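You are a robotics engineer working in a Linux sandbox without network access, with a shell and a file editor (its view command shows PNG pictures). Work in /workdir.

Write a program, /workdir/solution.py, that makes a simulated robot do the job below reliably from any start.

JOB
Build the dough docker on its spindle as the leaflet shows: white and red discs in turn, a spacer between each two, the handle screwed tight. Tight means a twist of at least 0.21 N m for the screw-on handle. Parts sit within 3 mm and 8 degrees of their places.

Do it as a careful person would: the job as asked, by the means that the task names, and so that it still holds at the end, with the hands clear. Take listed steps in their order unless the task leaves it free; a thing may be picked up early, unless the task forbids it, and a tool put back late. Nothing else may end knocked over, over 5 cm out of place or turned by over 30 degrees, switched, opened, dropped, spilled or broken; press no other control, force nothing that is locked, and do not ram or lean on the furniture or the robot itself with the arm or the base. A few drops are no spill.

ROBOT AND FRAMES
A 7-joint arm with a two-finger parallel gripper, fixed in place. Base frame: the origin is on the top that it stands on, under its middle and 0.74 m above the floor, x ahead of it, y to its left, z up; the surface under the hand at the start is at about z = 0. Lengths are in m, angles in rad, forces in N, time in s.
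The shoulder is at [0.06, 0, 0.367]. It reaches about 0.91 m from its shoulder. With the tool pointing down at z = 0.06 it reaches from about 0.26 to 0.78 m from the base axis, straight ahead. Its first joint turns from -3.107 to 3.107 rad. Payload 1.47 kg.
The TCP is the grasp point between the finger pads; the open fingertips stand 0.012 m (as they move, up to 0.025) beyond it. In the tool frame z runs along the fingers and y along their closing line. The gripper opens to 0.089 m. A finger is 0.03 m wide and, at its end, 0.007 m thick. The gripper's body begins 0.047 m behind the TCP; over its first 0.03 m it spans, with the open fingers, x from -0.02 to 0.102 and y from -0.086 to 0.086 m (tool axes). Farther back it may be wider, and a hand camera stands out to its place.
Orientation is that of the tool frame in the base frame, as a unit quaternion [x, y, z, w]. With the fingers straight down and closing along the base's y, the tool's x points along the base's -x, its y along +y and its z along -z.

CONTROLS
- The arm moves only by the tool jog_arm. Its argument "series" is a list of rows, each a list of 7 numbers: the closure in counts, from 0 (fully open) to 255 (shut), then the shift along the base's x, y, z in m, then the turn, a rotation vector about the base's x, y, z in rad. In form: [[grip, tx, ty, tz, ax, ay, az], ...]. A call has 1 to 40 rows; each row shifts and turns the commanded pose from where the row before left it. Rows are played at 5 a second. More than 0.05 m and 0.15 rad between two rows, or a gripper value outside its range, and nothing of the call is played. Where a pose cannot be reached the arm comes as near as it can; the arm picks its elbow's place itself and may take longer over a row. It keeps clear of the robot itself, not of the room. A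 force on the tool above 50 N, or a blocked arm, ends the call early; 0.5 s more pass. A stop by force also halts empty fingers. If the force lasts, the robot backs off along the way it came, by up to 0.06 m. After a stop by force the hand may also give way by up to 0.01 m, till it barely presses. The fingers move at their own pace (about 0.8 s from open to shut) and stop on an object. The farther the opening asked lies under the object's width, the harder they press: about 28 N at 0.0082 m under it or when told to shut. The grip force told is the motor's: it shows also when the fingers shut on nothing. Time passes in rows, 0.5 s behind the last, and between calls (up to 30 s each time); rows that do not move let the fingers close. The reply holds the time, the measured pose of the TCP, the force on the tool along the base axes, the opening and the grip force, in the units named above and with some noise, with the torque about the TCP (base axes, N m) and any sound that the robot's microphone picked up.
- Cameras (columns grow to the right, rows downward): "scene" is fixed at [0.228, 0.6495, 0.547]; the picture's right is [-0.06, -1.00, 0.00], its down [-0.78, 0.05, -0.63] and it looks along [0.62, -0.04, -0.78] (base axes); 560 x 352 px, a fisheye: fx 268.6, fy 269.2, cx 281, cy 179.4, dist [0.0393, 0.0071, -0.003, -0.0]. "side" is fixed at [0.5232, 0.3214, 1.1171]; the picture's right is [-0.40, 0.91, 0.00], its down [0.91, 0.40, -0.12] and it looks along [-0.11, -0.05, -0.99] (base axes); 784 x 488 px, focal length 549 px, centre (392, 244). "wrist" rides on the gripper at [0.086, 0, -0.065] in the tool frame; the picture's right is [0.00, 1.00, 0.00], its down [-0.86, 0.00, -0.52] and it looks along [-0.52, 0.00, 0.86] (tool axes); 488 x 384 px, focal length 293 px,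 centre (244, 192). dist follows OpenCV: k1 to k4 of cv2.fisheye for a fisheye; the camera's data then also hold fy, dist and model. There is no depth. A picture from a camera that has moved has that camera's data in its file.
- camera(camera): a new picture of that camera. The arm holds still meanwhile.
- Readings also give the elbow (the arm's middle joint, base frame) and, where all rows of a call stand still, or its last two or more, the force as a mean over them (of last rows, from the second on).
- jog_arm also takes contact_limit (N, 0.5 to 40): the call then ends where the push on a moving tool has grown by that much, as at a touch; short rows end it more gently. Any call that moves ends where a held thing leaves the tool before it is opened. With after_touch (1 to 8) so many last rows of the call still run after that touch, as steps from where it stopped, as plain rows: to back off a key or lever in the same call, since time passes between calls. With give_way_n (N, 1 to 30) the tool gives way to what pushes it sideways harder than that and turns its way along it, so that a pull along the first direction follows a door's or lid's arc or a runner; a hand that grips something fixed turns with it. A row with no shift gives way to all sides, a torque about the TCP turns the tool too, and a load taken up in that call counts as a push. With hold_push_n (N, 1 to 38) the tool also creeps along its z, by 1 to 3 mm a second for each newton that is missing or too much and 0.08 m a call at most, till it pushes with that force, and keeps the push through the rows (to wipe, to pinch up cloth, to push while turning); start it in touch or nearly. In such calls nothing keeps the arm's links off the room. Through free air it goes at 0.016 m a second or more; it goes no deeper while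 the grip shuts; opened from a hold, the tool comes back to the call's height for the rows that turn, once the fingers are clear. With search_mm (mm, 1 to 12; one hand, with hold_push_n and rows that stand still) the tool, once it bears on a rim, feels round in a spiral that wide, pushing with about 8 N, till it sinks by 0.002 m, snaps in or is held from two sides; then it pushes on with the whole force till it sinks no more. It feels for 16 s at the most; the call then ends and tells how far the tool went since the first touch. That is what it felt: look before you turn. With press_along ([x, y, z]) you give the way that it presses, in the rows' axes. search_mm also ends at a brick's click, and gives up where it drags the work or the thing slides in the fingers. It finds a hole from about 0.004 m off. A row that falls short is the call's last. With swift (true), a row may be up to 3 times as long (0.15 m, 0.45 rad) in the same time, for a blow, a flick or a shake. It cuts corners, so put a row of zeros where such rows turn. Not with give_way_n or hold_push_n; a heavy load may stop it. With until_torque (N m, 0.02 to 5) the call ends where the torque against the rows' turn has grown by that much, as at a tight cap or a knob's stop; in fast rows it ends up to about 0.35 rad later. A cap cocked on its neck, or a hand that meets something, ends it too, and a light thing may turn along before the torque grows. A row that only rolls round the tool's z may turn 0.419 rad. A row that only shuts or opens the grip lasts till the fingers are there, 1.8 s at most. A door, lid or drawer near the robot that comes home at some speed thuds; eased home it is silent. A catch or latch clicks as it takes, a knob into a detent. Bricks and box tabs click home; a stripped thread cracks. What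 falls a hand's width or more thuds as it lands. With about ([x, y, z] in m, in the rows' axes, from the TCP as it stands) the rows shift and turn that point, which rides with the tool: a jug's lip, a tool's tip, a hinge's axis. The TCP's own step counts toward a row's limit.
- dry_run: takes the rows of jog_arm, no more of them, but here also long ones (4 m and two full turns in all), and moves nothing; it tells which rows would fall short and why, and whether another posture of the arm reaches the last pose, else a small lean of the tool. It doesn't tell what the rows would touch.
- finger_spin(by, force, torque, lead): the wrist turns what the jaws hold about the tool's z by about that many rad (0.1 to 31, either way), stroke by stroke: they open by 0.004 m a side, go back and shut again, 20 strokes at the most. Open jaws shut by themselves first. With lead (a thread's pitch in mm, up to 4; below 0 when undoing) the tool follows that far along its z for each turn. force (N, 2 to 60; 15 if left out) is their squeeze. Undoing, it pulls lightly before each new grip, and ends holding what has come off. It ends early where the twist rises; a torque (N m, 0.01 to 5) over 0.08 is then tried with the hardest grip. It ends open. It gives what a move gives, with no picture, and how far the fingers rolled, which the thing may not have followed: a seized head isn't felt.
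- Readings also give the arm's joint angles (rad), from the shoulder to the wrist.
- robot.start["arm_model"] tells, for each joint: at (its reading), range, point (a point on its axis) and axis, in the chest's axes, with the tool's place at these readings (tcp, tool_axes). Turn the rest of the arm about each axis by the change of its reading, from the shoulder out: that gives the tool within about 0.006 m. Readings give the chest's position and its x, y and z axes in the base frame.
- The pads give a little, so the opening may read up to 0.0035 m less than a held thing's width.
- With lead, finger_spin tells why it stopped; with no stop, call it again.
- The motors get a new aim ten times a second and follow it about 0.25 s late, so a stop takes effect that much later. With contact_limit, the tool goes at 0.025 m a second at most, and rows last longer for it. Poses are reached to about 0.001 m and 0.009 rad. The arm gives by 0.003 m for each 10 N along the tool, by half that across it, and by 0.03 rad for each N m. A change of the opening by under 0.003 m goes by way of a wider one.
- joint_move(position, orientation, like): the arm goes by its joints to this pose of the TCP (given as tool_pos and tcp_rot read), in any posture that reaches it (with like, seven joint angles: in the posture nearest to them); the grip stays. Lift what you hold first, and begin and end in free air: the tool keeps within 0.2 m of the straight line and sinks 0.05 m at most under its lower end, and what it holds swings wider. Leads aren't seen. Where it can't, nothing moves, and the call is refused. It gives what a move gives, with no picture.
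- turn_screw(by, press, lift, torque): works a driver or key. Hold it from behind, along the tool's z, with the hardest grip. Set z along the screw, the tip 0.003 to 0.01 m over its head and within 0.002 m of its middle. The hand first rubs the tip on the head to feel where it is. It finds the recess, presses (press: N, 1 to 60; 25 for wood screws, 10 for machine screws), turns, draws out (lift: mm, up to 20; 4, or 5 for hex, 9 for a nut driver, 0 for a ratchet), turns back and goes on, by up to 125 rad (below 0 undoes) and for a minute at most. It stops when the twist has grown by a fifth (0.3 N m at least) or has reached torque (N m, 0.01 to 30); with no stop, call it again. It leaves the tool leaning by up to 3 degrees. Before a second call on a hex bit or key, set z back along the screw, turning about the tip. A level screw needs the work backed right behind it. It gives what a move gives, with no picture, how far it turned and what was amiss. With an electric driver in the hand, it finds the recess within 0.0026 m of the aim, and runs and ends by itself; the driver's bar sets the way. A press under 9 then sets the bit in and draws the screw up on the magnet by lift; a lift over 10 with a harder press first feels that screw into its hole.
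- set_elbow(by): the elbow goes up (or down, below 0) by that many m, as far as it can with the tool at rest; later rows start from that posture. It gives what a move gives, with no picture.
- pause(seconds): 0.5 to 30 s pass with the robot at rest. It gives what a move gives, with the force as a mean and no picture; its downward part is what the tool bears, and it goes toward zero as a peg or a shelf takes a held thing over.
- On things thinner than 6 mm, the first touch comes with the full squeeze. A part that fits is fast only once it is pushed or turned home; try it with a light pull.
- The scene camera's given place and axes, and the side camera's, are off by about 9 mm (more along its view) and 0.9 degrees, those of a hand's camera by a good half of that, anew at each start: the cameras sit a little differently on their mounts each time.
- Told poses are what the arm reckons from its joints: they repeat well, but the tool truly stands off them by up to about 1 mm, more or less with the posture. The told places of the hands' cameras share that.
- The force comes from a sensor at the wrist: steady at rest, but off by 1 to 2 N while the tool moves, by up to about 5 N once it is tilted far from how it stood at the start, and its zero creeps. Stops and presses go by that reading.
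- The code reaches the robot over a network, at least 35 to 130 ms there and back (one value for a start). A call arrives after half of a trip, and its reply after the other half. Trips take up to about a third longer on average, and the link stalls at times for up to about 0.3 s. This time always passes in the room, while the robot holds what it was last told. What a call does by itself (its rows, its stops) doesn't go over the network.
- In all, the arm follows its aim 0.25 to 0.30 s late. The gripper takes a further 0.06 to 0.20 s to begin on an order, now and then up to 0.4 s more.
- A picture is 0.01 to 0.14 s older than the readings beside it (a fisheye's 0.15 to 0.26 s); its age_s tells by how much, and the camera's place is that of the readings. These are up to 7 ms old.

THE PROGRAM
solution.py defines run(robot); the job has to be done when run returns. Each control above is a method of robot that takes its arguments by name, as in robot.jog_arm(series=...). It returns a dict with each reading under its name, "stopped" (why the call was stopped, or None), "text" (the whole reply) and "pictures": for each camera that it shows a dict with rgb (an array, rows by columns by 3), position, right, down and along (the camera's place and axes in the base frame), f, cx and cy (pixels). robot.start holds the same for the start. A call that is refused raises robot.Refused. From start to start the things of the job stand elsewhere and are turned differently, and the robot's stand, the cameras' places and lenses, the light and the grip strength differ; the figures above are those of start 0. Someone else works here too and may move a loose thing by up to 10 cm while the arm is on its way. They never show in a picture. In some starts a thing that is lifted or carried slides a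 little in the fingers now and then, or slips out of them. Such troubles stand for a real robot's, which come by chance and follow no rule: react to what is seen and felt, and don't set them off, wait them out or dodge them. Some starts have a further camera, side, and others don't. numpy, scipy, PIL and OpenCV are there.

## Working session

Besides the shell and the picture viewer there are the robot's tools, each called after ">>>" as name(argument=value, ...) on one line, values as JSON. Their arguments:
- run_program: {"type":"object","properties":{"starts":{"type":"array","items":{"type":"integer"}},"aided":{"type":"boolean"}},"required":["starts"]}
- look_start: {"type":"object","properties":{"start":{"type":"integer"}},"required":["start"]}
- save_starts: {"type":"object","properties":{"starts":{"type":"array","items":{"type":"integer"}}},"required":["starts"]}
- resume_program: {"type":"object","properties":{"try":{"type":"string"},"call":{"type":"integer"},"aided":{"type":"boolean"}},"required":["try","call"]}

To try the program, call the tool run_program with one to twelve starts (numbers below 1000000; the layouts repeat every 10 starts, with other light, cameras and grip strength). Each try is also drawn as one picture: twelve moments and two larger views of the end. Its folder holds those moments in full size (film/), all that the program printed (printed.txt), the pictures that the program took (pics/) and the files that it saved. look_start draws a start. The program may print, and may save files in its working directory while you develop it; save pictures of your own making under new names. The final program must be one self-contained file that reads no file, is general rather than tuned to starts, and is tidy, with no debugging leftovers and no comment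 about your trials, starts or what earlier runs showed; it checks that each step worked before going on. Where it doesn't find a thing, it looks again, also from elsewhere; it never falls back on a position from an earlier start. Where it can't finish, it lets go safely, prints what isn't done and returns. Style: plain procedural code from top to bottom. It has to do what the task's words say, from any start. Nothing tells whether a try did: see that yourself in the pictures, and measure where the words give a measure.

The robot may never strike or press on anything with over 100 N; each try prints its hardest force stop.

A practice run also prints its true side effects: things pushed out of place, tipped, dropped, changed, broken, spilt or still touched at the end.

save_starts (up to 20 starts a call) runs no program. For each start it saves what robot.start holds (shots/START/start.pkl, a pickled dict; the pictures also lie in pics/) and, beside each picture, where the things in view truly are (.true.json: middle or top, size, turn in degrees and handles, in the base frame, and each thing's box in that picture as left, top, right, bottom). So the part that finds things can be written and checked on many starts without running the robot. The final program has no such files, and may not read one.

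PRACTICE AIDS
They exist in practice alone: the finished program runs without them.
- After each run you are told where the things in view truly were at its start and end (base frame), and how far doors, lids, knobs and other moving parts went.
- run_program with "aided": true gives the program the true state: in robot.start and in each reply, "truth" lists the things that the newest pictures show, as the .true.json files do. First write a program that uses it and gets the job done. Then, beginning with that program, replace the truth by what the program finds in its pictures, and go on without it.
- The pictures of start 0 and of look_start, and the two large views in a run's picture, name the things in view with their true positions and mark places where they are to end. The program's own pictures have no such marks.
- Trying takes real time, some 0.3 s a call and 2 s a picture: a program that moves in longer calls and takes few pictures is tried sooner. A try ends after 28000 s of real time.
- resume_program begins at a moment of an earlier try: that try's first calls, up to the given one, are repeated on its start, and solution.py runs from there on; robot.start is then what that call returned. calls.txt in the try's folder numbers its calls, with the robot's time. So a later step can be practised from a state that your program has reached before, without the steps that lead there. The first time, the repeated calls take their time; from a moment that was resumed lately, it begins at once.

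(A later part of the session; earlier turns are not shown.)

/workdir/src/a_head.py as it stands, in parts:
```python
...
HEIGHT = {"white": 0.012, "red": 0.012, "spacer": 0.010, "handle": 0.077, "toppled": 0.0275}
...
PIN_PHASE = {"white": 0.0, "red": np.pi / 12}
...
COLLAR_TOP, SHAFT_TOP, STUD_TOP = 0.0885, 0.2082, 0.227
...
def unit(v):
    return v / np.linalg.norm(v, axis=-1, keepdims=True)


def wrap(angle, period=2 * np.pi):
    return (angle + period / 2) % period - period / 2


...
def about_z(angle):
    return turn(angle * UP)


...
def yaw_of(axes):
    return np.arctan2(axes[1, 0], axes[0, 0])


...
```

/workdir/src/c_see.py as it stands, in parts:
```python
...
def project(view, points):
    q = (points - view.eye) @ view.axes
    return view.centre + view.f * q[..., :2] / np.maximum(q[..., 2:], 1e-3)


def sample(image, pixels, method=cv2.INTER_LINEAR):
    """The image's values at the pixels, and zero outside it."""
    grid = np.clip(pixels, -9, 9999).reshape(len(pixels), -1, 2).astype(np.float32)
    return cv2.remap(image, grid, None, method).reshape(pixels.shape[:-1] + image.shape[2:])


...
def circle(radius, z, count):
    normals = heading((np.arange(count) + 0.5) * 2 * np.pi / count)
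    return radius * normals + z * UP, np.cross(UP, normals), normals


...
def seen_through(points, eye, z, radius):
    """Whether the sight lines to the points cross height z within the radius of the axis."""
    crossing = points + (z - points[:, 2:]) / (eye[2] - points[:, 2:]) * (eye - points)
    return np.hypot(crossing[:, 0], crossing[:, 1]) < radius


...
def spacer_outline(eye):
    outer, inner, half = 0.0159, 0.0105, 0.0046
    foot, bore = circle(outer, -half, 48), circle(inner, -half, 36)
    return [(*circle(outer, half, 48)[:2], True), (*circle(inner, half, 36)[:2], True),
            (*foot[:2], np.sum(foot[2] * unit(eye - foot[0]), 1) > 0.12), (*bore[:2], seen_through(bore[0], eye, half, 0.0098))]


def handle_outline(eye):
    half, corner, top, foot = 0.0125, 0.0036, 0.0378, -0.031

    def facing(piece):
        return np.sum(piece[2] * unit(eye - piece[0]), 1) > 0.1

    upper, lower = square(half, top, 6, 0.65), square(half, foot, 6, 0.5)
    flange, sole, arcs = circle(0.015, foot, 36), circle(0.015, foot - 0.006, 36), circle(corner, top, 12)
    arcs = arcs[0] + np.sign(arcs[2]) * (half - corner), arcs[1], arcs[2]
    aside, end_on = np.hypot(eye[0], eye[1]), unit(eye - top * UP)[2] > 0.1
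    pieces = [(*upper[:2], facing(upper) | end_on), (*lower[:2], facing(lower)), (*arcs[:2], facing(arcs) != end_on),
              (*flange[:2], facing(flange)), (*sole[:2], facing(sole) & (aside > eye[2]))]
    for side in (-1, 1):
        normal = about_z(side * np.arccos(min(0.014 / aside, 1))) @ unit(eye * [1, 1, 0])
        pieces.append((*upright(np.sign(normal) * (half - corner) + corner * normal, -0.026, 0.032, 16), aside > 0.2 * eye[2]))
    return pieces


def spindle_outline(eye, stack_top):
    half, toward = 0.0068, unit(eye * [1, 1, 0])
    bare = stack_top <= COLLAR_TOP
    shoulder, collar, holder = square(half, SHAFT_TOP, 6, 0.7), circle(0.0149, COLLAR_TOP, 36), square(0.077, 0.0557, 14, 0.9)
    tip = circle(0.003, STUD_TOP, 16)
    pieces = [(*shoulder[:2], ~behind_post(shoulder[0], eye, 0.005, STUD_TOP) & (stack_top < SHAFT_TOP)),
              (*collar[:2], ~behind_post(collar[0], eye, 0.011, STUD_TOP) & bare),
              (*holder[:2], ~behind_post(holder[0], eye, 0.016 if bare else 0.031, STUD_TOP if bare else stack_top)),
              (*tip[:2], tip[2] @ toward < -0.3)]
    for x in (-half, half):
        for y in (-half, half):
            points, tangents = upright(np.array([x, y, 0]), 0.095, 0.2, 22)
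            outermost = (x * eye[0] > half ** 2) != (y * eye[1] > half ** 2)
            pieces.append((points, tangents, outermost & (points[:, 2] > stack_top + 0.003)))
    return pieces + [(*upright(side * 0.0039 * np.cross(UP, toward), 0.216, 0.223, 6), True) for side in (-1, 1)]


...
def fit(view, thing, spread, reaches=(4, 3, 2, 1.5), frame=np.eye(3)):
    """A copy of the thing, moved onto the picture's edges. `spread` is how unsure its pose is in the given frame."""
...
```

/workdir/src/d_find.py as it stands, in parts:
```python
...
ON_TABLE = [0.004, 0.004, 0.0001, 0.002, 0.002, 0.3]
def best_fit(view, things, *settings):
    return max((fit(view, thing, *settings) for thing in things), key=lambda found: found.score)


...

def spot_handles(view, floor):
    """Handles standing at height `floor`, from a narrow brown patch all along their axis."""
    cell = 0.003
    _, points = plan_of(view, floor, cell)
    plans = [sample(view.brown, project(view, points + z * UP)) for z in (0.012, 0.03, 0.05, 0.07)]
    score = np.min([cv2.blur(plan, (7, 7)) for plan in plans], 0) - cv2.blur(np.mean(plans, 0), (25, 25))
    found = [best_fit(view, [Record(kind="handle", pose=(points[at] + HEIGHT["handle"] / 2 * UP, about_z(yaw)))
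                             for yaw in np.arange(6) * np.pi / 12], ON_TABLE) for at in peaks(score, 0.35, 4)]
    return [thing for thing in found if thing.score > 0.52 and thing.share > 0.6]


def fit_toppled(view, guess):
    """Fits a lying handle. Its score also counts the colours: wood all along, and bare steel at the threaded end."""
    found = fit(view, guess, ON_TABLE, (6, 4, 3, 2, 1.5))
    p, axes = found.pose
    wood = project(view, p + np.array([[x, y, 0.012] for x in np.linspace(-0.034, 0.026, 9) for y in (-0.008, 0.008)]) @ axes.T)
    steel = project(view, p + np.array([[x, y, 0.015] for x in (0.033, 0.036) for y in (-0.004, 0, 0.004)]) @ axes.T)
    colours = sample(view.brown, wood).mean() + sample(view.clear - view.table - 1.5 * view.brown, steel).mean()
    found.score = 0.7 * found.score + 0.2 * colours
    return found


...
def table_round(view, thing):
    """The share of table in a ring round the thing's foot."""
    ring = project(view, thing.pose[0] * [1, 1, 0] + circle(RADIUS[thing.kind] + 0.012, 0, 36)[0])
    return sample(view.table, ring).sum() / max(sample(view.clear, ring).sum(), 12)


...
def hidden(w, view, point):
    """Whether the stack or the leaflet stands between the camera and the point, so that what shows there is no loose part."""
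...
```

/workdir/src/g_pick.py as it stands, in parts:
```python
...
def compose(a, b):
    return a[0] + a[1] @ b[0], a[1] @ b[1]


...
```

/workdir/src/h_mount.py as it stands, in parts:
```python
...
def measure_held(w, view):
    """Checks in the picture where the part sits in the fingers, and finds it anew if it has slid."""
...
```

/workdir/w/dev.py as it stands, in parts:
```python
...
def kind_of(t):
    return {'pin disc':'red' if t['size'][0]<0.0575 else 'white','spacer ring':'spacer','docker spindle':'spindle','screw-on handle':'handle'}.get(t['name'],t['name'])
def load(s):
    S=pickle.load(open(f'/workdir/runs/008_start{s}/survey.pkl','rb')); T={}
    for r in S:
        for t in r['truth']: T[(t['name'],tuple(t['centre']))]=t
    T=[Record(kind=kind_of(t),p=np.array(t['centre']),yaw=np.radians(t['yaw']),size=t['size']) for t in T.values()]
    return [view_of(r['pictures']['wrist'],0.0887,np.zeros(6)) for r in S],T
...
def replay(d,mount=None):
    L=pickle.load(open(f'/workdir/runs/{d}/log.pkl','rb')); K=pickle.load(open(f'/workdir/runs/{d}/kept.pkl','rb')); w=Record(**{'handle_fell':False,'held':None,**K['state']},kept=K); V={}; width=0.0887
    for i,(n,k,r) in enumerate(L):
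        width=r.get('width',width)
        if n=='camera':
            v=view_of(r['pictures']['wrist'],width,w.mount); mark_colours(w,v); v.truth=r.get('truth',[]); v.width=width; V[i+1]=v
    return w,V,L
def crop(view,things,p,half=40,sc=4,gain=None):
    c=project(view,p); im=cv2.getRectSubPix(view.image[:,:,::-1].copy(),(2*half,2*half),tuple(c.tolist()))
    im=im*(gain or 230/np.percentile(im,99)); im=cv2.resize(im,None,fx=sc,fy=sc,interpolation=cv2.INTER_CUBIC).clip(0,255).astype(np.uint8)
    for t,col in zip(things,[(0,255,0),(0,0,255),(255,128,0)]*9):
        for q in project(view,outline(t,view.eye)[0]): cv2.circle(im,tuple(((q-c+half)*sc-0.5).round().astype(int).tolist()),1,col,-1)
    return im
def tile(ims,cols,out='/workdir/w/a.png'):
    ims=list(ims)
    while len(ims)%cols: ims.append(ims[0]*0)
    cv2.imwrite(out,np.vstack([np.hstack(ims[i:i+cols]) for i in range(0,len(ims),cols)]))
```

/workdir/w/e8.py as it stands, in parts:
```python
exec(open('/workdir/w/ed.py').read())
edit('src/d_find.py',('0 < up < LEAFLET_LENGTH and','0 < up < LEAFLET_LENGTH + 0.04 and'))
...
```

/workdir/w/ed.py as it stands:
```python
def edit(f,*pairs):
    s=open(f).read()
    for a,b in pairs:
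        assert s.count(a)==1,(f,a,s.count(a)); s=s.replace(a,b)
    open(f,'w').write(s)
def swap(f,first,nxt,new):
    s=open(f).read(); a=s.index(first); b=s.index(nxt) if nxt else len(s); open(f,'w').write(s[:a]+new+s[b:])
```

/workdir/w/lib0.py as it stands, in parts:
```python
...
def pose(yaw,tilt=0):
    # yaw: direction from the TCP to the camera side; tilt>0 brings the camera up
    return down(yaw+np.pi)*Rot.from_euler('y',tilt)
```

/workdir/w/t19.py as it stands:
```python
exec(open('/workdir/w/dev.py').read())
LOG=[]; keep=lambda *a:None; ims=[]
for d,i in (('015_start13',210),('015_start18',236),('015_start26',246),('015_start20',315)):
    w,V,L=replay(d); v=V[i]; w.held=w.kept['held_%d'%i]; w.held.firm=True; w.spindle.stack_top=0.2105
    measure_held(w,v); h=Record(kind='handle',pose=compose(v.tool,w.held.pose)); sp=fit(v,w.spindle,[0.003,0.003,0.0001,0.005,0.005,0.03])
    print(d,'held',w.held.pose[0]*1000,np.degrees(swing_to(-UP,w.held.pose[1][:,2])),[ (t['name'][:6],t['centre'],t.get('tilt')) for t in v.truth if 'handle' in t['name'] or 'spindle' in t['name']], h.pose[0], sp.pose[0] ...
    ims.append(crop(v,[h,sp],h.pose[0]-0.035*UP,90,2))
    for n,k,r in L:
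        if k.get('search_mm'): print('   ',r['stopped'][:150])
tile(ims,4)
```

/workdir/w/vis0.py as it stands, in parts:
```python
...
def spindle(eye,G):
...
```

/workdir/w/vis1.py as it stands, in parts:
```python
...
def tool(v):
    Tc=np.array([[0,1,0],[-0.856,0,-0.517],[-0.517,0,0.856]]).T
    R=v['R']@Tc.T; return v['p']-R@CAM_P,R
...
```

View /workdir/w/a.png

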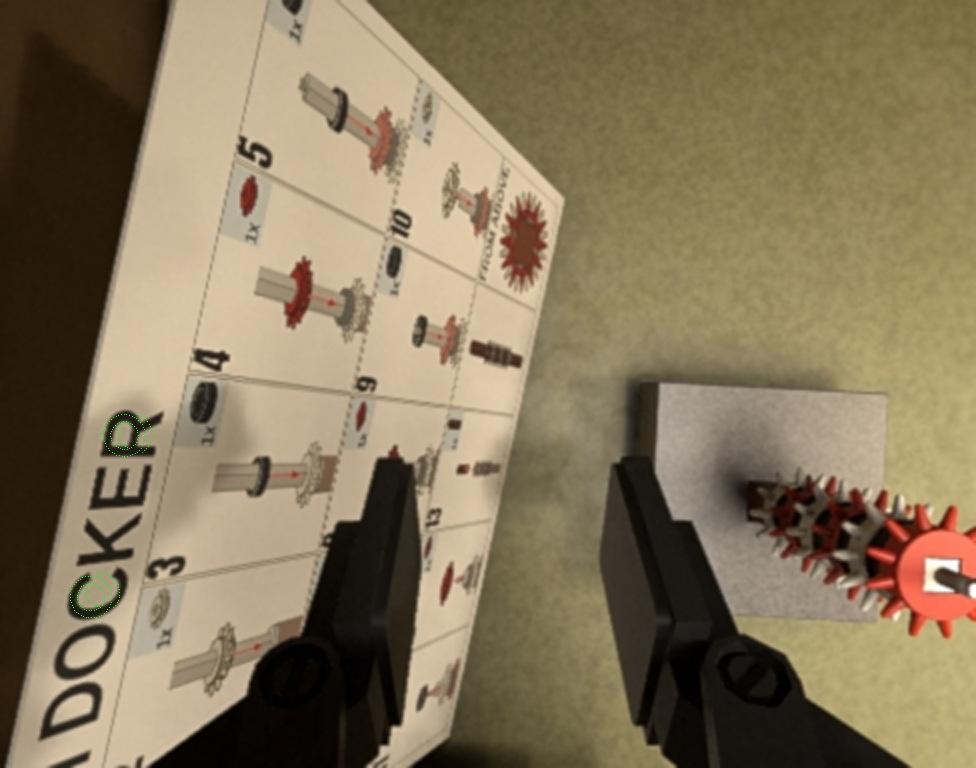

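```bash
cd /workdir && sed -i "s/print('   ',r\['stopped'\]\[:150\])/print('   ',[l for l in r['text'].split(chr(10)) if l.split(':')[0] not in ('clock','tool_pos','tcp_rot','ft_force','ft_torque','width','grasp_force','joint angles','elbow','chest position','chest axes') and not l.startswith('joints')])/; s/-0.035\*UP,90,2/-0.005*UP,115,2/; s/tile(ims,4)/tile(ims[:3],3)/" w/t19.py && python w/t19.py | grep -v "^  [hw]" | cut -c1-330
```

```text
015_start13 held [-0.722   0.1161 21.7853] [-0.0299  0.0076  0.    ] [('screw-', [0.211, -0.395, 0.293], 0), ('docker', [0.212, -0.396, 0.12], 0)] [ 0.2112 -0.3969  0.2936] [ 0.211  -0.3975  0.12  ]
    ['mean force: [0.04, 0.5, 4.09]', 'the tool went since the first touch: [0.0031, -0.0035, -0.0086]', 'stopped in row 2: it sank and bears again, or is held from two sides; the commanded pose is now the measured one']
015_start18 held [-0.0735  0.4512 19.4605] [-0.0029 -0.0066  0.    ] [('screw-', [0.427, -0.13, 0.289], 1), ('docker', [0.43, -0.13, 0.12], 0)] [ 0.4287 -0.1301  0.292 ] [ 0.4298 -0.1301  0.1199]
    ['mean force: [0.02, 0.13, 4.5]', 'the tool went since the first touch: [0.0009, 0.0009, 0.0]']
    ['mean force: [-0.03, 0.28, 4.47]', 'the tool went since the first touch: [0.0007, 0.0002, -0.0001]']
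    ['mean force: [-0.28, 0.21, 3.97]', 'the tool went since the first touch: [0.004, -0.0019, -0.0087]', 'stopped in row 2: it sank and bears again, or is held from two sides; the commanded pose is now the measured one']
015_start26 held [ 0.5822  0.0427 22.7494] [-0.0267  0.0993  0.    ] [('screw-', [0.429, -0.129, 0.293], 0), ('docker', [0.43, -0.13, 0.12], 0)] [ 0.4304 -0.129   0.2933] [ 0.4309 -0.1303  0.1198]
015_start20 held [-0.1995 -0.0713 22.5109] [-0.0179  0.1141  0.    ] [('screw-', [0.396, 0.212, 0.294], 0), ('docker', [0.396, 0.212, 0.12], 0)] [0.3962 0.2132 0.2936] [0.3967 0.2128 0.1199]
```

View /workdir/w/a.png

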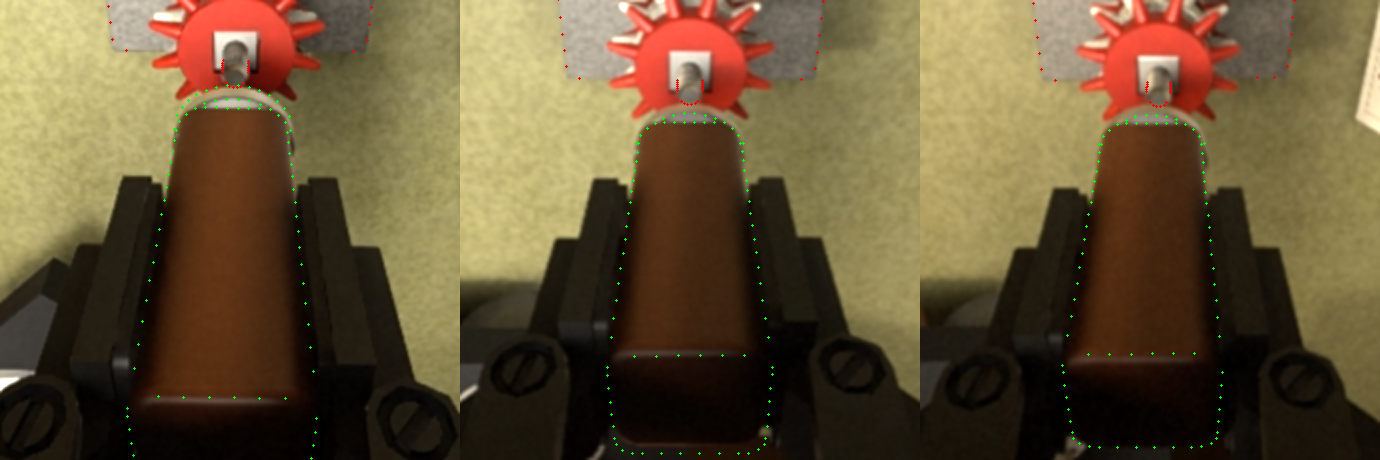

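```bash
cd /workdir && cat > w/t20.py <<'E'
exec(open('/workdir/w/dev.py').read())
LOG=[]; keep=lambda *a:None; dbg=lambda *a:None; D=[]
for d in sorted(glob.glob('/workdir/runs/01[35]_*')):
    d=d.split('/')[-1]; w,V,L=replay(d)
    for key,h in w.kept.items():
        if key.startswith('held_') and h.kind=='handle':
            i=int(key[5:]); v=V[i]; T={t['name'][:5]:t for t in v.truth}
            sp=fit(v,Record(**{**vars(w.spindle),'stack_top':0.2105}),[0.003,0.003,0.0001,0.005,0.005,0.03]); bias=sp.pose[0]+0.12*sp.pose[1][:,2]-np.array(T['docke']['centre']); bias[2]=0
            true=(np.array(T['screw']['centre'])+bias-v.tool[0])@v.tool[1]
            touch=[r['tool_pos'][2] for n,k,r in L[i:i+3] if r.get('stopped')][:1]
            print(d[:3],d[9:],i,'prior',(h.pose[0]*1000).round(1),'true',(true*1000).round(1),'tilt',T['screw'].get('tilt'),'touch',touch)
            D.append((d,i,v,h,true))
pickle.dump(D,open('/tmp/hh.pkl','wb'))
E
python w/t20.py | cut -c1-200; sed -n '/^\[21[3-8]\]/p' runs/015_start18/dbg.txt | cut -c1-200
```

```text
013 10 272 prior [-0.2  0.  21.9] true [-0.5 -0.7 21.9] tilt 0 touch [0.2788]
013 11 233 prior [-0.6  0.  21.7] true [-2.6 -0.2 23.1] tilt 0 touch [0.2797]
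013 12 340 prior [-0.5 -0.  21.7] true [-1.9  0.5 22.3] tilt 0 touch [0.2879]
013 12 347 prior [-0.8  0.2 21.7] true [-1.7  0.8 21.9] tilt 0 touch [0.2876]
013 14 206 prior [-0.3 -0.  21.8] true [-1.8  0.6 22.5] tilt 0 touch [0.279]
013 19 236 prior [ 0.3 -0.  22.1] true [-0.5 -0.5 22.1] tilt 0 touch [0.288]
015 13 210 prior [-0.5 -0.  21.8] true [-1.9  0.7 22.4] tilt 0 touch [0.2879]
015 17 260 prior [ 0.1 -0.  21.7] true [-0.6  0.6 21.5] tilt 0 touch [0.2784]
015 18 222 prior [-0.  -0.  21.8] true [-2.1  0.7 22.1] tilt 0 touch [0.2878]
015 18 229 prior [-0.   0.4 19.5] true [-2.5  0.6 21.9] tilt 0 touch [0.2879]
015 18 236 prior [-0.1  0.4 19.5] true [-1.9  0.5 22.5] tilt 1 touch [0.2877]
015 20 315 prior [-0.5  0.  22.5] true [-0.2  0.6 22.1] tilt 0 touch [0.2794]
015 25 249 prior [ 0.1  0.  21.4] true [-0.4  0.2 21.5] tilt 0 touch [0.2782]
015 26 246 prior [ 0.5 -0.  22.7] true [ 0.   0.3 23. ] tilt 0 touch [0.2798]
[213]   stack [-0.8148  0.1562 -2.329 ] score 0.83 share 1.00
[214] pick handle [ 0.1114 -0.2678  0.0385] twist -0.45 tilt 0.00 room 0.070 cost 0.01
[218]   at grip: off [-0.113  -0.0149 -0.2338] [0.1, 0.0, 0.2]
```

```bash
cd /workdir && cat > w/t21.py <<'E'
exec(open('/workdir/w/dev.py').read())
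LOG=[]; keep=lambda *a:None; dbg=lambda *a:None; D=[]
for d in sorted(glob.glob('/workdir/runs/01[35]_*')):
    d=d.split('/')[-1]; w,V,L=replay(d); ids=sorted(V)
    for key,h in w.kept.items():
        if key.startswith('held_'):
            i=int(key[5:]); v=V[i]
            if v.tool[0][2]<0.2: continue
            top=max([s['spindle'].stack_top for k,s in w.kept.items() if k.startswith('w_') and int(k[2:])<i])
            j=max(j for j in ids if j<i)
            D.append(Record(d=d,i=i,v=v,h=h,top=top,sp=w.spindle,pre=V[j] if V[j].tool[0][2]<0.2 else None))
pickle.dump(D,open('/tmp/hh.pkl','wb')); print(len(D))
E
python w/t21.py; cat > w/t22.py <<'E'
exec(open('/workdir/w/dev.py').read())
LOG=[]; keep=lambda *a:None; dbg=lambda *a:None
D=pickle.load(open('/tmp/hh.pkl','rb')); R={}
def nearest(v,p,names=None): return min((np.array(t['centre']) for t in v.truth if kind_of(t) in names),key=lambda c:np.linalg.norm(c-p))
for e in D:
    v=e.v; k=e.h.kind; kk='disc' if k in PIN_PHASE else k
    sp=fit(v,Record(**{**vars(e.sp),'stack_top':e.top}),[0.003,0.003,0.0001,0.005,0.005,0.03]); c=sp.pose[0]+0.12*sp.pose[1][:,2]
    es=(c-nearest(v,c,['spindle']))@v.tool[1]; lean=sp.pose[1][:,2]@v.tool[1]*0.09
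    w=Record(held=Record(**vars(e.h))); prior=compose(v.tool,w.held.pose)[0]; measure_held(w,v); p=compose(v.tool,w.held.pose)[0]; t=nearest(v,p,['white','red','spacer','handle'])
    if np.linalg.norm(prior-t)>0.0028 and k!='handle': continue
    row=[es[0],es[1],lean[0],*((prior-t)@v.tool[1]),*((p-t)@v.tool[1])]
    if e.pre is not None:
        u=e.pre; c=[x for x in u.truth if kind_of(x) in ('white','red','spacer','handle')]; x=min(c,key=lambda x:np.linalg.norm(np.array(x['centre'])[:2]-u.tool[0][:2]))
        g=Record(kind=k,pose=(np.r_[x['centre'][:2],HEIGHT[k]/2],about_z(np.radians(x['yaw'])))); f=best_fit(u,[Record(kind=k,pose=(g.pose[0],g.pose[1]@about_z(a))) for a in np.arange(6)*np.pi/12],ON_TABLE)
        row+=list((f.pose[0]-g.pose[0])@u.tool[1])[:2]
    else: row+=[np.nan]*2
    R.setdefault(kk,[]).append(row)
np.set_printoptions(precision=2)
print('spindle x y leanx | prior xyz | fitted xyz | standoff x y')
for k,r in R.items(): r=np.array(r)*1000; print(k,len(r),'\n mean',np.nanmean(r,0),'\n sd  ',np.nanstd(r,0))
E
python w/t22.py
```

```text
bash:  4321 Killed                     python w/t21.py
Traceback (most recent call last):
  File "/workdir/w/t22.py", line 3, in <module>
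    D=pickle.load(open('/tmp/hh.pkl','rb')); R={}
EOFError: Ran out of input
```

```bash
cd /workdir && free -g | head -2; cat > w/t22.py <<'E'
exec(open('/workdir/w/dev.py').read())
LOG=[]; keep=lambda *a:None; dbg=lambda *a:None
def cases(pattern):
  for d in sorted(glob.glob('/workdir/runs/'+pattern)):
    d=d.split('/')[-1]; w,V,L=replay(d); ids=sorted(V)
    for key,h in w.kept.items():
        if key.startswith('held_'):
            i=int(key[5:]); v=V[i]
            if v.tool[0][2]<0.2: continue
            top=max([s['spindle'].stack_top for k,s in w.kept.items() if k.startswith('w_') and int(k[2:])<i])
            j=max(j for j in ids if j<i)
            yield Record(d=d,i=i,v=v,h=h,top=top,sp=w.spindle,pre=V[j] if V[j].tool[0][2]<0.2 else None,L=L)
def nearest(v,p,names=None): return min((np.array(t['centre']) for t in v.truth if kind_of(t) in names),key=lambda c:np.linalg.norm(c-p))
if __name__=='__main__':
  R={}
  for e in cases(sys.argv[1]):
    v=e.v; k=e.h.kind; kk='disc' if k in PIN_PHASE else k
    sp=fit(v,Record(**{**vars(e.sp),'stack_top':e.top}),[0.003,0.003,0.0001,0.005,0.005,0.03]); c=sp.pose[0]+0.12*sp.pose[1][:,2]
    es=(c-nearest(v,c,['spindle']))@v.tool[1]; lean=sp.pose[1][:,2]@v.tool[1]*0.09
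    w=Record(held=Record(**vars(e.h))); prior=compose(v.tool,w.held.pose)[0]; measure_held(w,v); p=compose(v.tool,w.held.pose)[0]; t=nearest(v,p,['white','red','spacer','handle'])
    if np.linalg.norm(prior-t)>0.0028 and k!='handle': continue
    row=[es[0],es[1],lean[0],*((prior-t)@v.tool[1]),*((p-t)@v.tool[1])]
    if e.pre is not None:
        u=e.pre; c=[x for x in u.truth if kind_of(x) in ('white','red','spacer','handle')]; x=min(c,key=lambda x:np.linalg.norm(np.array(x['centre'])[:2]-u.tool[0][:2]))
        g=Record(kind=k,pose=(np.r_[x['centre'][:2],HEIGHT[k]/2],about_z(np.radians(x['yaw'])))); f=best_fit(u,[Record(kind=k,pose=(g.pose[0],g.pose[1]@about_z(a))) for a in np.arange(6)*np.pi/12],ON_TABLE)
        row+=list((f.pose[0]-g.pose[0])@u.tool[1])[:2]
    else: row+=[np.nan]*2
    R.setdefault(kk,[]).append(row)
  np.set_printoptions(precision=2)
  print('spindle x y leanx | prior xyz | fitted xyz | standoff x y')
  for k,r in R.items(): r=np.array(r)*1000; print(k,len(r),'\n mean',np.nanmean(r,0),'\n sd  ',np.nanstd(r,0))
E
python w/t22.py '01[35]_*'
```

```text
               total        used        free      shared  buff/cache   available
Mem:               3           0           2           0           1           3
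spindle x y leanx | prior xyz | fitted xyz | standoff x y
disc 72 
 mean [0.14 0.14 0.68 0.11 0.13 0.55 0.05 0.15 0.43 0.47 0.03] 
 sd   [0.62 0.54 6.95 0.66 0.56 0.72 0.74 0.59 0.62 0.52 0.54]
spacer 62 
 mean [ 0.19  0.25 -3.71  0.38  0.1   0.36  0.09  0.15  0.6   0.61  0.28] 
 sd   [0.55 0.57 9.42 0.64 0.49 0.62 0.63 0.54 0.55 0.6  0.66]
handle 14 
 mean [ 0.37  0.5   0.12  1.52  0.24 -0.65  1.63  0.25 -0.64  0.92  0.14] 
 sd   [0.48 0.5  0.35 0.51 0.61 0.96 0.44 0.56 1.35 0.7  0.61]
```

```bash
cd /workdir && cat > w/t23.py <<'E'
__name__='x'; exec(open('/workdir/w/t22.py').read())
E=[]
for e in cases('01[35]_*'):
    if e.h.kind=='handle':
        e.L=None; E.append(e)
pickle.dump(E,open('/tmp/hh.pkl','wb'))
E
python w/t23.py; cat > w/t24.py <<'E'
__name__='x'; exec(open('/workdir/w/t22.py').read())
E=pickle.load(open('/tmp/hh.pkl','rb')); A=[];B=[]
def strip(v,p,axes,z0,z1,x):
    # picture resampled on the vertical plane at distance x in front of the axis
    y,z=np.meshgrid(np.arange(-0.02,0.02,0.0001),np.arange(z1,z0,-0.0001)); pts=p+np.dstack([0*y+x,y,z])@axes.T
    im=sample(v.image,project(v,pts),cv2.INTER_CUBIC); return im/np.percentile(im,98)*230
for e in E:
    v=e.v; sp=fit(v,Record(**{**vars(e.sp),'stack_top':e.top}),[0.003,0.003,0.0001,0.005,0.005,0.03]); c=sp.pose[0]+0.12*sp.pose[1][:,2]
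    b=(c-nearest(v,c,['spindle']))*[1,1,0]; t=nearest(v,c,['handle'])+b; ax=about_z(yaw_of(v.tool[1]))
    A.append(strip(v,t,ax,-0.055,-0.02,0.0125)); B.append(strip(v,t,ax,0.025,0.06,0.0125))
ims=[]
for S,z1 in ((A,-0.02),(B,0.06)):
    m=np.mean(S,0)[:350]; 
    for im in (m,S[6][:350],S[8][:350]):
        im=im.clip(0,255).astype(np.uint8)[:,:,::-1].copy()
        for z in np.arange(-0.055,0.06,0.005):
            r=int(round((z1-z)/0.0001)); cv2.line(im,(0,r),(15,r),(0,255,0)); cv2.putText(im,'%d'%round(z*1000),(17,r+4),0,0.4,(0,255,0))
        ims.append(im)
tile(ims,3)
E
python w/t24.py
```

```text
(no output)
```

View /workdir/w/a.png

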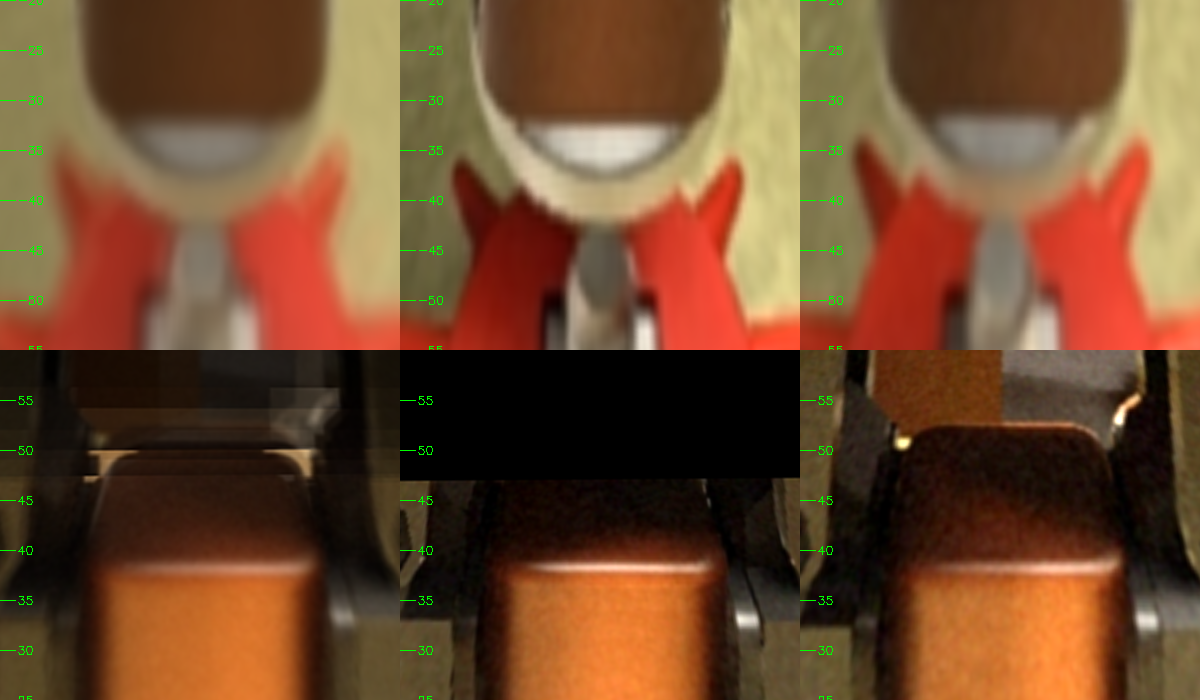

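```bash
cd /workdir && cat > w/t25.py <<'E'
__name__='x'; exec(open('/workdir/w/t22.py').read())
E=pickle.load(open('/tmp/hh.pkl','rb')); src=open('/workdir/src/c_see.py').read(); a=src.index('def handle_outline'); src=src[a:src.index('def spindle_outline')]
np.set_printoptions(precision=2)
for top,foot,sole in ((0.0378,-0.031,0),(0.0383,-0.0325,0),(0.0383,-0.0325,1),(0.038,-0.0325,1),(0.0383,-0.033,1)):
    s=src.replace('0.0378, -0.031',f'{top}, {foot}').replace('foot - 0.006','-0.0385')
    if sole: s=s.replace('facing(sole) & (aside > eye[2])','facing(sole)')
    exec(s); R=[]
    for e in E:
        v=e.v; sp=fit(v,Record(**{**vars(e.sp),'stack_top':e.top}),[0.003,0.003,0.0001,0.005,0.005,0.03]); c=sp.pose[0]+0.12*sp.pose[1][:,2]
        b=(c-nearest(v,c,['spindle']))*[1,1,0]; t=nearest(v,c,['handle'])+b; p,ax=compose(v.tool,e.h.pose); row=[]
        for spread,reaches in (([0.0002, 0.0005, 0.00005, 0.002, 0.002, 0.01],(3,2,1.5)),([0.001, 0.0005, 0.00005, 0.002, 0.002, 0.01],(5,4,3,2,1.5)),([0.001, 0.0005, 0.003, 0.002, 0.003, 0.01],(5,4,3,2,1.5))):
            if e.i in (229,236) and '18' in e.d: p=compose(v.tool,(np.array([0,0,0.0218]),ax))[0]
            f=fit(v,Record(kind='handle',pose=(p,ax)),spread,reaches,v.tool[1]); d=(f.pose[0]-t)@v.tool[1]*1000; row+=[d[0],d[2],f.score]
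        row+=[np.nan]*2
        if e.pre is not None:
            u=e.pre; F=spot_handles(u,0.0)
            if F: f=F[0]; row[-2:]=[((f.pose[0]-b-nearest(u,f.pose[0],['handle']))@u.tool[1])[0]*1000,f.score]
        R.append(row)
    print(top,foot,sole,'\n',np.nanmean(R,0),np.isnan(R).sum()//2,'\n',np.nanstd(R,0))
E
python w/t25.py
```

```text
0.0378 -0.031 0 
 [ 1.11 -0.32  0.44  0.68 -0.32  0.48  1.1  -0.7   0.54  0.71  0.64] 3 
 [0.65 0.45 0.1  0.69 0.45 0.07 0.87 0.82 0.05 0.49 0.03]
0.0383 -0.0325 0 
 [ 0.98 -0.32  0.46  0.78 -0.31  0.5   0.09  0.36  0.57  0.61  0.62] 3 
 [0.83 0.45 0.1  0.84 0.44 0.11 0.91 0.9  0.1  0.48 0.04]
0.0383 -0.0325 1 
 [ 0.95 -0.32  0.45  0.58 -0.31  0.51 -0.18  0.49  0.59  0.46  0.59] 3 
 [0.85 0.45 0.12 0.73 0.44 0.12 0.9  0.94 0.08 0.57 0.03]
0.038 -0.0325 1 
 [ 0.96 -0.32  0.43  0.39 -0.31  0.51  0.05  0.07  0.59  0.41  0.6 ] 3 
 [0.78 0.45 0.11 0.59 0.45 0.11 0.91 0.94 0.08 0.57 0.04]
0.0383 -0.033 1 
 [ 0.91 -0.32  0.46  0.53 -0.31  0.51 -0.42  0.62  0.6   0.37  0.59] 3 
 [0.88 0.45 0.1  0.84 0.44 0.14 0.86 0.93 0.08 0.59 0.03]
```

```bash
cd /workdir && python - <<'E'
exec(open('/workdir/w/ed.py').read())
edit('src/c_see.py',('0.0378, -0.031','0.0381, -0.0325'),('facing(sole) & (aside > eye[2])','facing(sole)'))
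E
cat > w/t25.py <<'E'
__name__='x'; exec(open('/workdir/w/t22.py').read())
E=pickle.load(open('/tmp/hh.pkl','rb')); np.set_printoptions(precision=2); R=[]
for e in E:
    v=e.v; sp=fit(v,Record(**{**vars(e.sp),'stack_top':e.top}),[0.003,0.003,0.0001,0.005,0.005,0.03]); c=sp.pose[0]+0.12*sp.pose[1][:,2]
    b=(c-nearest(v,c,['spindle']))*[1,1,0]; t=nearest(v,c,['handle'])+b; p,ax=compose(v.tool,e.h.pose); row=[]; F=v.tool[1]
    if e.i in (229,236) and '18' in e.d: p=compose(v.tool,(np.array([0,0,0.0218]),ax))[0]
    for zs,zz,reaches in ((0.00005,(0,),(3,2,1.5)),(0.003,(-0.003,0,0.003),(3,2,1.5)),(0.003,(-0.003,0,0.003),(5,4,3,2,1.5))):
        f=best_fit(v,[Record(kind='handle',pose=(p+F@[x,0,z],ax)) for x in (-0.002,-0.001,0,0.001) for z in zz],[0.001,0.0005,zs,0.002,0.003,0.01],reaches,F)
        d=(f.pose[0]-t)@F*1000; row+=[d[0],d[2],f.score]
    print(e.d[9:],np.array(row),((p-t)@F*1000)[[0,2]]); R.append(row)
print(np.mean(R,0),'\n',np.std(R,0))
E
python w/t25.py
```

```text
10 [-0.09 -0.06  0.6  -0.03 -0.12  0.61 -0.17  0.02  0.61] [ 0.38 -0.06]
11 [ 1.54 -1.43  0.72  1.67 -1.57  0.72  1.59 -1.49  0.72] [ 1.98 -1.43]
12 [ 0.34 -0.61  0.67  0.04  0.11  0.68 -0.07  0.21  0.68] [ 1.39 -0.61]
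12 [ 0.2  -0.22  0.65  0.41 -0.45  0.68  0.32 -0.37  0.68] [ 0.9  -0.21]
14 [ 0.67 -0.7   0.38  0.01  0.28  0.49  0.01  0.28  0.49] [ 1.45 -0.71]
19 [1.15 0.06 0.47 1.78 3.16 0.49 0.65 1.17 0.48] [0.82 0.06]
13 [ 0.24 -0.57  0.63 -0.02 -0.31  0.65  0.11 -0.43  0.65] [ 1.38 -0.57]
17 [ 0.89  0.26  0.45  1.03 -0.6   0.53  1.05 -0.61  0.54] [0.76 0.26]
18 [-0.32 -0.3   0.51 -1.13  1.31  0.61 -1.23  1.39  0.64] [ 2.03 -0.3 ]
18 [ 0.06 -0.14  0.51 -0.79  1.51  0.6  -0.8   1.52  0.6 ] [ 2.46 -0.13]
18 [-0.51 -0.67  0.53 -1.34  0.98  0.62 -1.34  0.98  0.62] [ 1.94 -0.67]
20 [-0.9   0.37  0.56 -1.52  1.54  0.64 -1.48  1.5   0.64] [-0.32  0.38]
25 [ 0.05 -0.08  0.41  0.07  0.09  0.41  0.63 -1.76  0.42] [ 0.49 -0.08]
26 [-0.55 -0.3   0.54 -1.22  1.03  0.65 -1.22  1.01  0.65] [ 0.5  -0.29]
[ 0.2  -0.31  0.55 -0.07  0.5   0.6  -0.14  0.24  0.6 ] 
 [0.66 0.45 0.1  1.02 1.14 0.08 0.92 1.04 0.08]
```

```bash
cd /workdir && cat > w/t26.py <<'E'
__name__='x'; exec(open('/workdir/w/t22.py').read())
R={}; np.set_printoptions(precision=2)
for e in cases('015_*'):
    v=e.v; k=e.h.kind; kk='disc' if k in PIN_PHASE else k; F=about_z(yaw_of(v.tool[1]))
    sp=fit(v,Record(**{**vars(e.sp),'stack_top':e.top}),[0.003,0.003,0.0001,0.005,0.005,0.03]); c=sp.pose[0]+0.12*sp.pose[1][:,2]; sh=sp.pose[0]+SHAFT_TOP*sp.pose[1][:,2]
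    ts=nearest(v,c,['spindle']); w=Record(held=Record(**vars(e.h))); prior=compose(v.tool,w.held.pose)[0]; measure_held(w,v); p=compose(v.tool,w.held.pose)[0]; t=nearest(v,p,['white','red','spacer','handle'])
    if np.linalg.norm(prior-t)>0.0028 or k=='handle': continue
    caught=any(r.get('stopped') for n,kw,r in e.L[e.i+1:e.i+3])
    row=np.r_[((c-ts)@F)[:2],((sh-c)@F)[:2],(p-t)@F,((p-prior)@F)[0]]*1000
    R.setdefault((kk,caught),[]).append(row)
    if caught: print(e.d[9:],e.i,row,'yaw to shaft %.0f'%np.degrees(wrap(yaw_of(v.tool[1])-yaw_of(sp.pose[1]),np.pi/2)),'tilt %.2f'%np.arccos(-v.tool[1][2,2]))
print('spindle x y | lean x y | part xyz | fit-prior x')
for k,r in R.items(): print(k,len(r),np.mean(r,0),np.std(r,0))
E
python w/t26.py
```

```text
13 172 [ 0.87 -1.03  0.01  0.28  0.36 -1.28 -0.56 -1.11] yaw to shaft -30 tilt 0.10
17 48 [ 0.84  1.09  0.01 -0.11 -0.21  0.11 -1.05 -0.44] yaw to shaft 9 tilt nan
18 120 [-0.21 -0.68  0.06  0.25 -0.77 -0.42 -0.97 -0.92] yaw to shaft -37 tilt 0.10
26 44 [ 0.3   0.28 -0.1   0.04 -1.03  0.11 -1.6  -0.65] yaw to shaft -19 tilt 0.01
26 82 [ 0.38  0.23 -0.09  0.04 -0.66  0.16 -1.07 -0.87] yaw to shaft -23 tilt nan
26 152 [ 0.33 -0.08  0.19  0.01 -0.43  0.12 -1.53 -0.63] yaw to shaft 3 tilt 0.10
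spindle x y | lean x y | part xyz | fit-prior x
('disc', False) 36 [ 0.24 -0.02  0.05  0.06  0.38 -0.02 -0.07  0.15] [0.53 0.56 0.13 0.15 0.63 0.52 0.46 0.28]
('spacer', False) 24 [ 0.17 -0.2   0.04  0.13  0.38  0.03 -0.24 -0.16] [0.51 0.65 0.11 0.18 0.63 0.58 0.51 0.47]
('spacer', True) 6 [ 0.42 -0.03  0.01  0.09 -0.46 -0.2  -1.13 -0.77] [0.36 0.69 0.1  0.14 0.45 0.52 0.35 0.22]/workdir/w/t26.py:11: RuntimeWarning: invalid value encountered in arccos
  if caught: print(e.d[9:],e.i,row,'yaw to shaft %.0f'%np.degrees(wrap(yaw_of(v.tool[1])-yaw_of(sp.pose[1]),np.pi/2)),'tilt %.2f'%np.arccos(-v.tool[1][2,2]))
```

```bash
cd /workdir && cat > w/t27.py <<'E'
__name__='x'; exec(open('/workdir/w/t22.py').read())
np.set_printoptions(precision=2); E=[]
for e in cases('015_*'):
    if e.h.kind=='spacer':
        v=e.v; p=compose(v.tool,e.h.pose)[0]; t=nearest(v,p,['spacer'])
        if np.linalg.norm(p-t)<0.002:
            e.L=None; e.t=t
            for u in (e.v,e.pre):
                if u is not None: u.tones=u.table=u.brown=None
            E.append(e)
P=dict(outer=0.0159,inner=0.0105,top=0.0046,foot=0.0159,low=-0.0046,bore=0.0105)
def spacer_outline(eye):
    foot, bore = circle(P['foot'], P['low'], 48), circle(P['bore'], P['low'], 36)
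    return [(*circle(P['outer'], P['top'], 48)[:2], True), (*circle(P['inner'], P['top'], 36)[:2], True),
            (*foot[:2], np.sum(foot[2] * unit(eye - foot[0]), 1) > 0.12), (*bore[:2], seen_through(bore[0], eye, P['top'], 0.0098))]
def ev(full=False):
    R=[]
    for e in E:
        v=e.v; g=Record(kind='spacer',pose=compose(v.tool,e.h.pose)); f=fit(v,g,[0.0002, 0.0005, 0.00005, 0.002, 0.002, 0.01], (3, 2, 1.5), v.tool[1]); row=[f.score]
        if full:
            s=fit(v,g,[0.0005, 0.0005, 0.003, 0.002, 0.05, 0.01],(5,4,3,2,1.5),v.tool[1]); row+=[s.score,*((f.pose[0]-e.t)@v.tool[1]*1000)[[0,2]],*((s.pose[0]-e.t)@v.tool[1]*1000)[[0,2]]]
            u=e.pre; c=nearest(u,u.tool[0]*[1,1,0],['spacer']); s=fit(u,Record(kind='spacer',pose=(c,np.eye(3))),ON_TABLE,(2,1.5)); row+=[s.score,((s.pose[0]-c)@u.tool[1])[0]*1000]
        R.append(row)
    return np.mean(R,0) if not full else (np.mean(R,0),np.std(R,0))
print(len(E),*ev(True))
best=ev()[0]
for step in (0.0002,0.0002,0.0001,0.0001):
    for k in P:
        for s in (step,-step):
            while True:
                P[k]+=s; x=ev()[0]
                if x>best+0.001: best=x
                else: P[k]-=s; break
print({k:round(v,5) for k,v in P.items()},*ev(True))
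E
python w/t27.py
```

```text
Traceback (most recent call last):
  File "/workdir/w/t27.py", line 25, in <module>
    print(len(E),*ev(True))
                  ~~^^^^^^
  File "/workdir/w/t27.py", line 22, in ev
    u=e.pre; c=nearest(u,u.tool[0]*[1,1,0],['spacer']); s=fit(u,Record(kind='spacer',pose=(c,np.eye(3))),ON_TABLE,(2,1.5)); row+=[s.score,((s.pose[0]-c)@u.tool[1])[0]*1000]
                         ^^^^^^
AttributeError: 'NoneType' object has no attribute 'tool'
```

```bash
cd /workdir && sed -i 's/if np.linalg.norm(p-t)<0.002:/if np.linalg.norm(p-t)<0.002 and e.pre is not None:/' w/t27.py && python w/t27.py
```

```text
29 [ 0.71  0.82  0.67 -0.13 -0.08  0.74  0.79  0.59] [0.06 0.05 0.46 0.31 0.5  0.38 0.03 0.61]
{'outer': 0.0159, 'inner': 0.0104, 'top': 0.0042, 'foot': 0.0159, 'low': -0.0046, 'bore': 0.0104} [ 0.85  0.86  0.49 -0.15  0.51 -0.18  0.8   0.44] [0.05 0.04 0.45 0.31 0.51 0.4  0.04 0.61]
```

```bash
cd /workdir && python - <<'E'
exec(open('/workdir/w/ed.py').read())
edit('src/c_see.py',('''    outer, inner, half = 0.0159, 0.0105, 0.0046
    foot, bore = circle(outer, -half, 48), circle(inner, -half, 36)
    return [(*circle(outer, half, 48)[:2], True), (*circle(inner, half, 36)[:2], True),
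            (*foot[:2], np.sum(foot[2] * unit(eye - foot[0]), 1) > 0.12), (*bore[:2], seen_through(bore[0], eye, half, 0.0098))]''',
'''    outer, inner, top, bottom = 0.0159, 0.0104, 0.0042, -0.0046
    foot, bore = circle(outer, bottom, 48), circle(inner, bottom, 36)
    return [(*circle(outer, top, 48)[:2], True), (*circle(inner, top, 36)[:2], True),
            (*foot[:2], np.sum(foot[2] * unit(eye - foot[0]), 1) > 0.12),
            (*bore[:2], seen_through(bore[0], eye, top, 0.0098))]'''))
E
cat > w/t28.py <<'E'
__name__='x'; exec(open('/workdir/w/t22.py').read())
np.set_printoptions(precision=2); ims=[]; S=[]; F=[]
src=open('/workdir/src/d_find.py').read(); exec(src[src.index('def spot_handles'):src.index('def fit_toppled')].replace('thing.score > 0.52 and','thing.score > 0.3 and'))
for d in sorted(glob.glob('/workdir/runs/015_*')):
    d=d.split('/')[-1]; w,V,L=replay(d)
    for i,v in V.items():
        if 0.2<v.tool[0][2]<0.3 and i>30 and np.linalg.norm((v.tool[0]-w.spindle.pose[0])[:2])<0.05: continue
        T=[np.array(t['centre']) for t in v.truth if 'screw' in t['name']]
        for f in spot_handles(v,0.0):
            if T and np.linalg.norm(f.pose[0]-T[0])<0.012:
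                S.append(f.score)
                if f.score<0.52: print('low',d,i,round(f.score,2),round(f.share,2),(f.pose[0]-T[0])*1000,round(table_round(v,f),2),round(np.linalg.norm(v.eye-f.pose[0]),2)); ims.append(crop(v,[f],f.pose[0],70,2))
            elif table_round(v,f)>0.55 and not hidden(w,v,f.pose[0]): F.append(round(f.score,2))
print(len(S),np.percentile(S,[5,25,50]),sorted(F)[::-1][:20]); tile(ims[:10],5)
E
python w/t28.py
```

```text
low 015_start13 38 0.39 0.91 [ 2.59 -4.28 -0.5 ] 0.78 0.19
low 015_start20 70 0.38 0.8 [-4.01 -3.97 -0.5 ] 0.53 0.24
low 015_start25 211 0.49 1.0 [-0.54  0.22 -0.51] 0.94 0.19
low 015_start25 211 0.34 1.0 [-2.52  2.58 -0.5 ] 0.83 0.19
low 015_start25 216 0.32 1.0 [-4.03  3.25 -0.5 ] 0.75 0.19
44 [0.38 0.62 0.68] [np.float64(0.3)]
```

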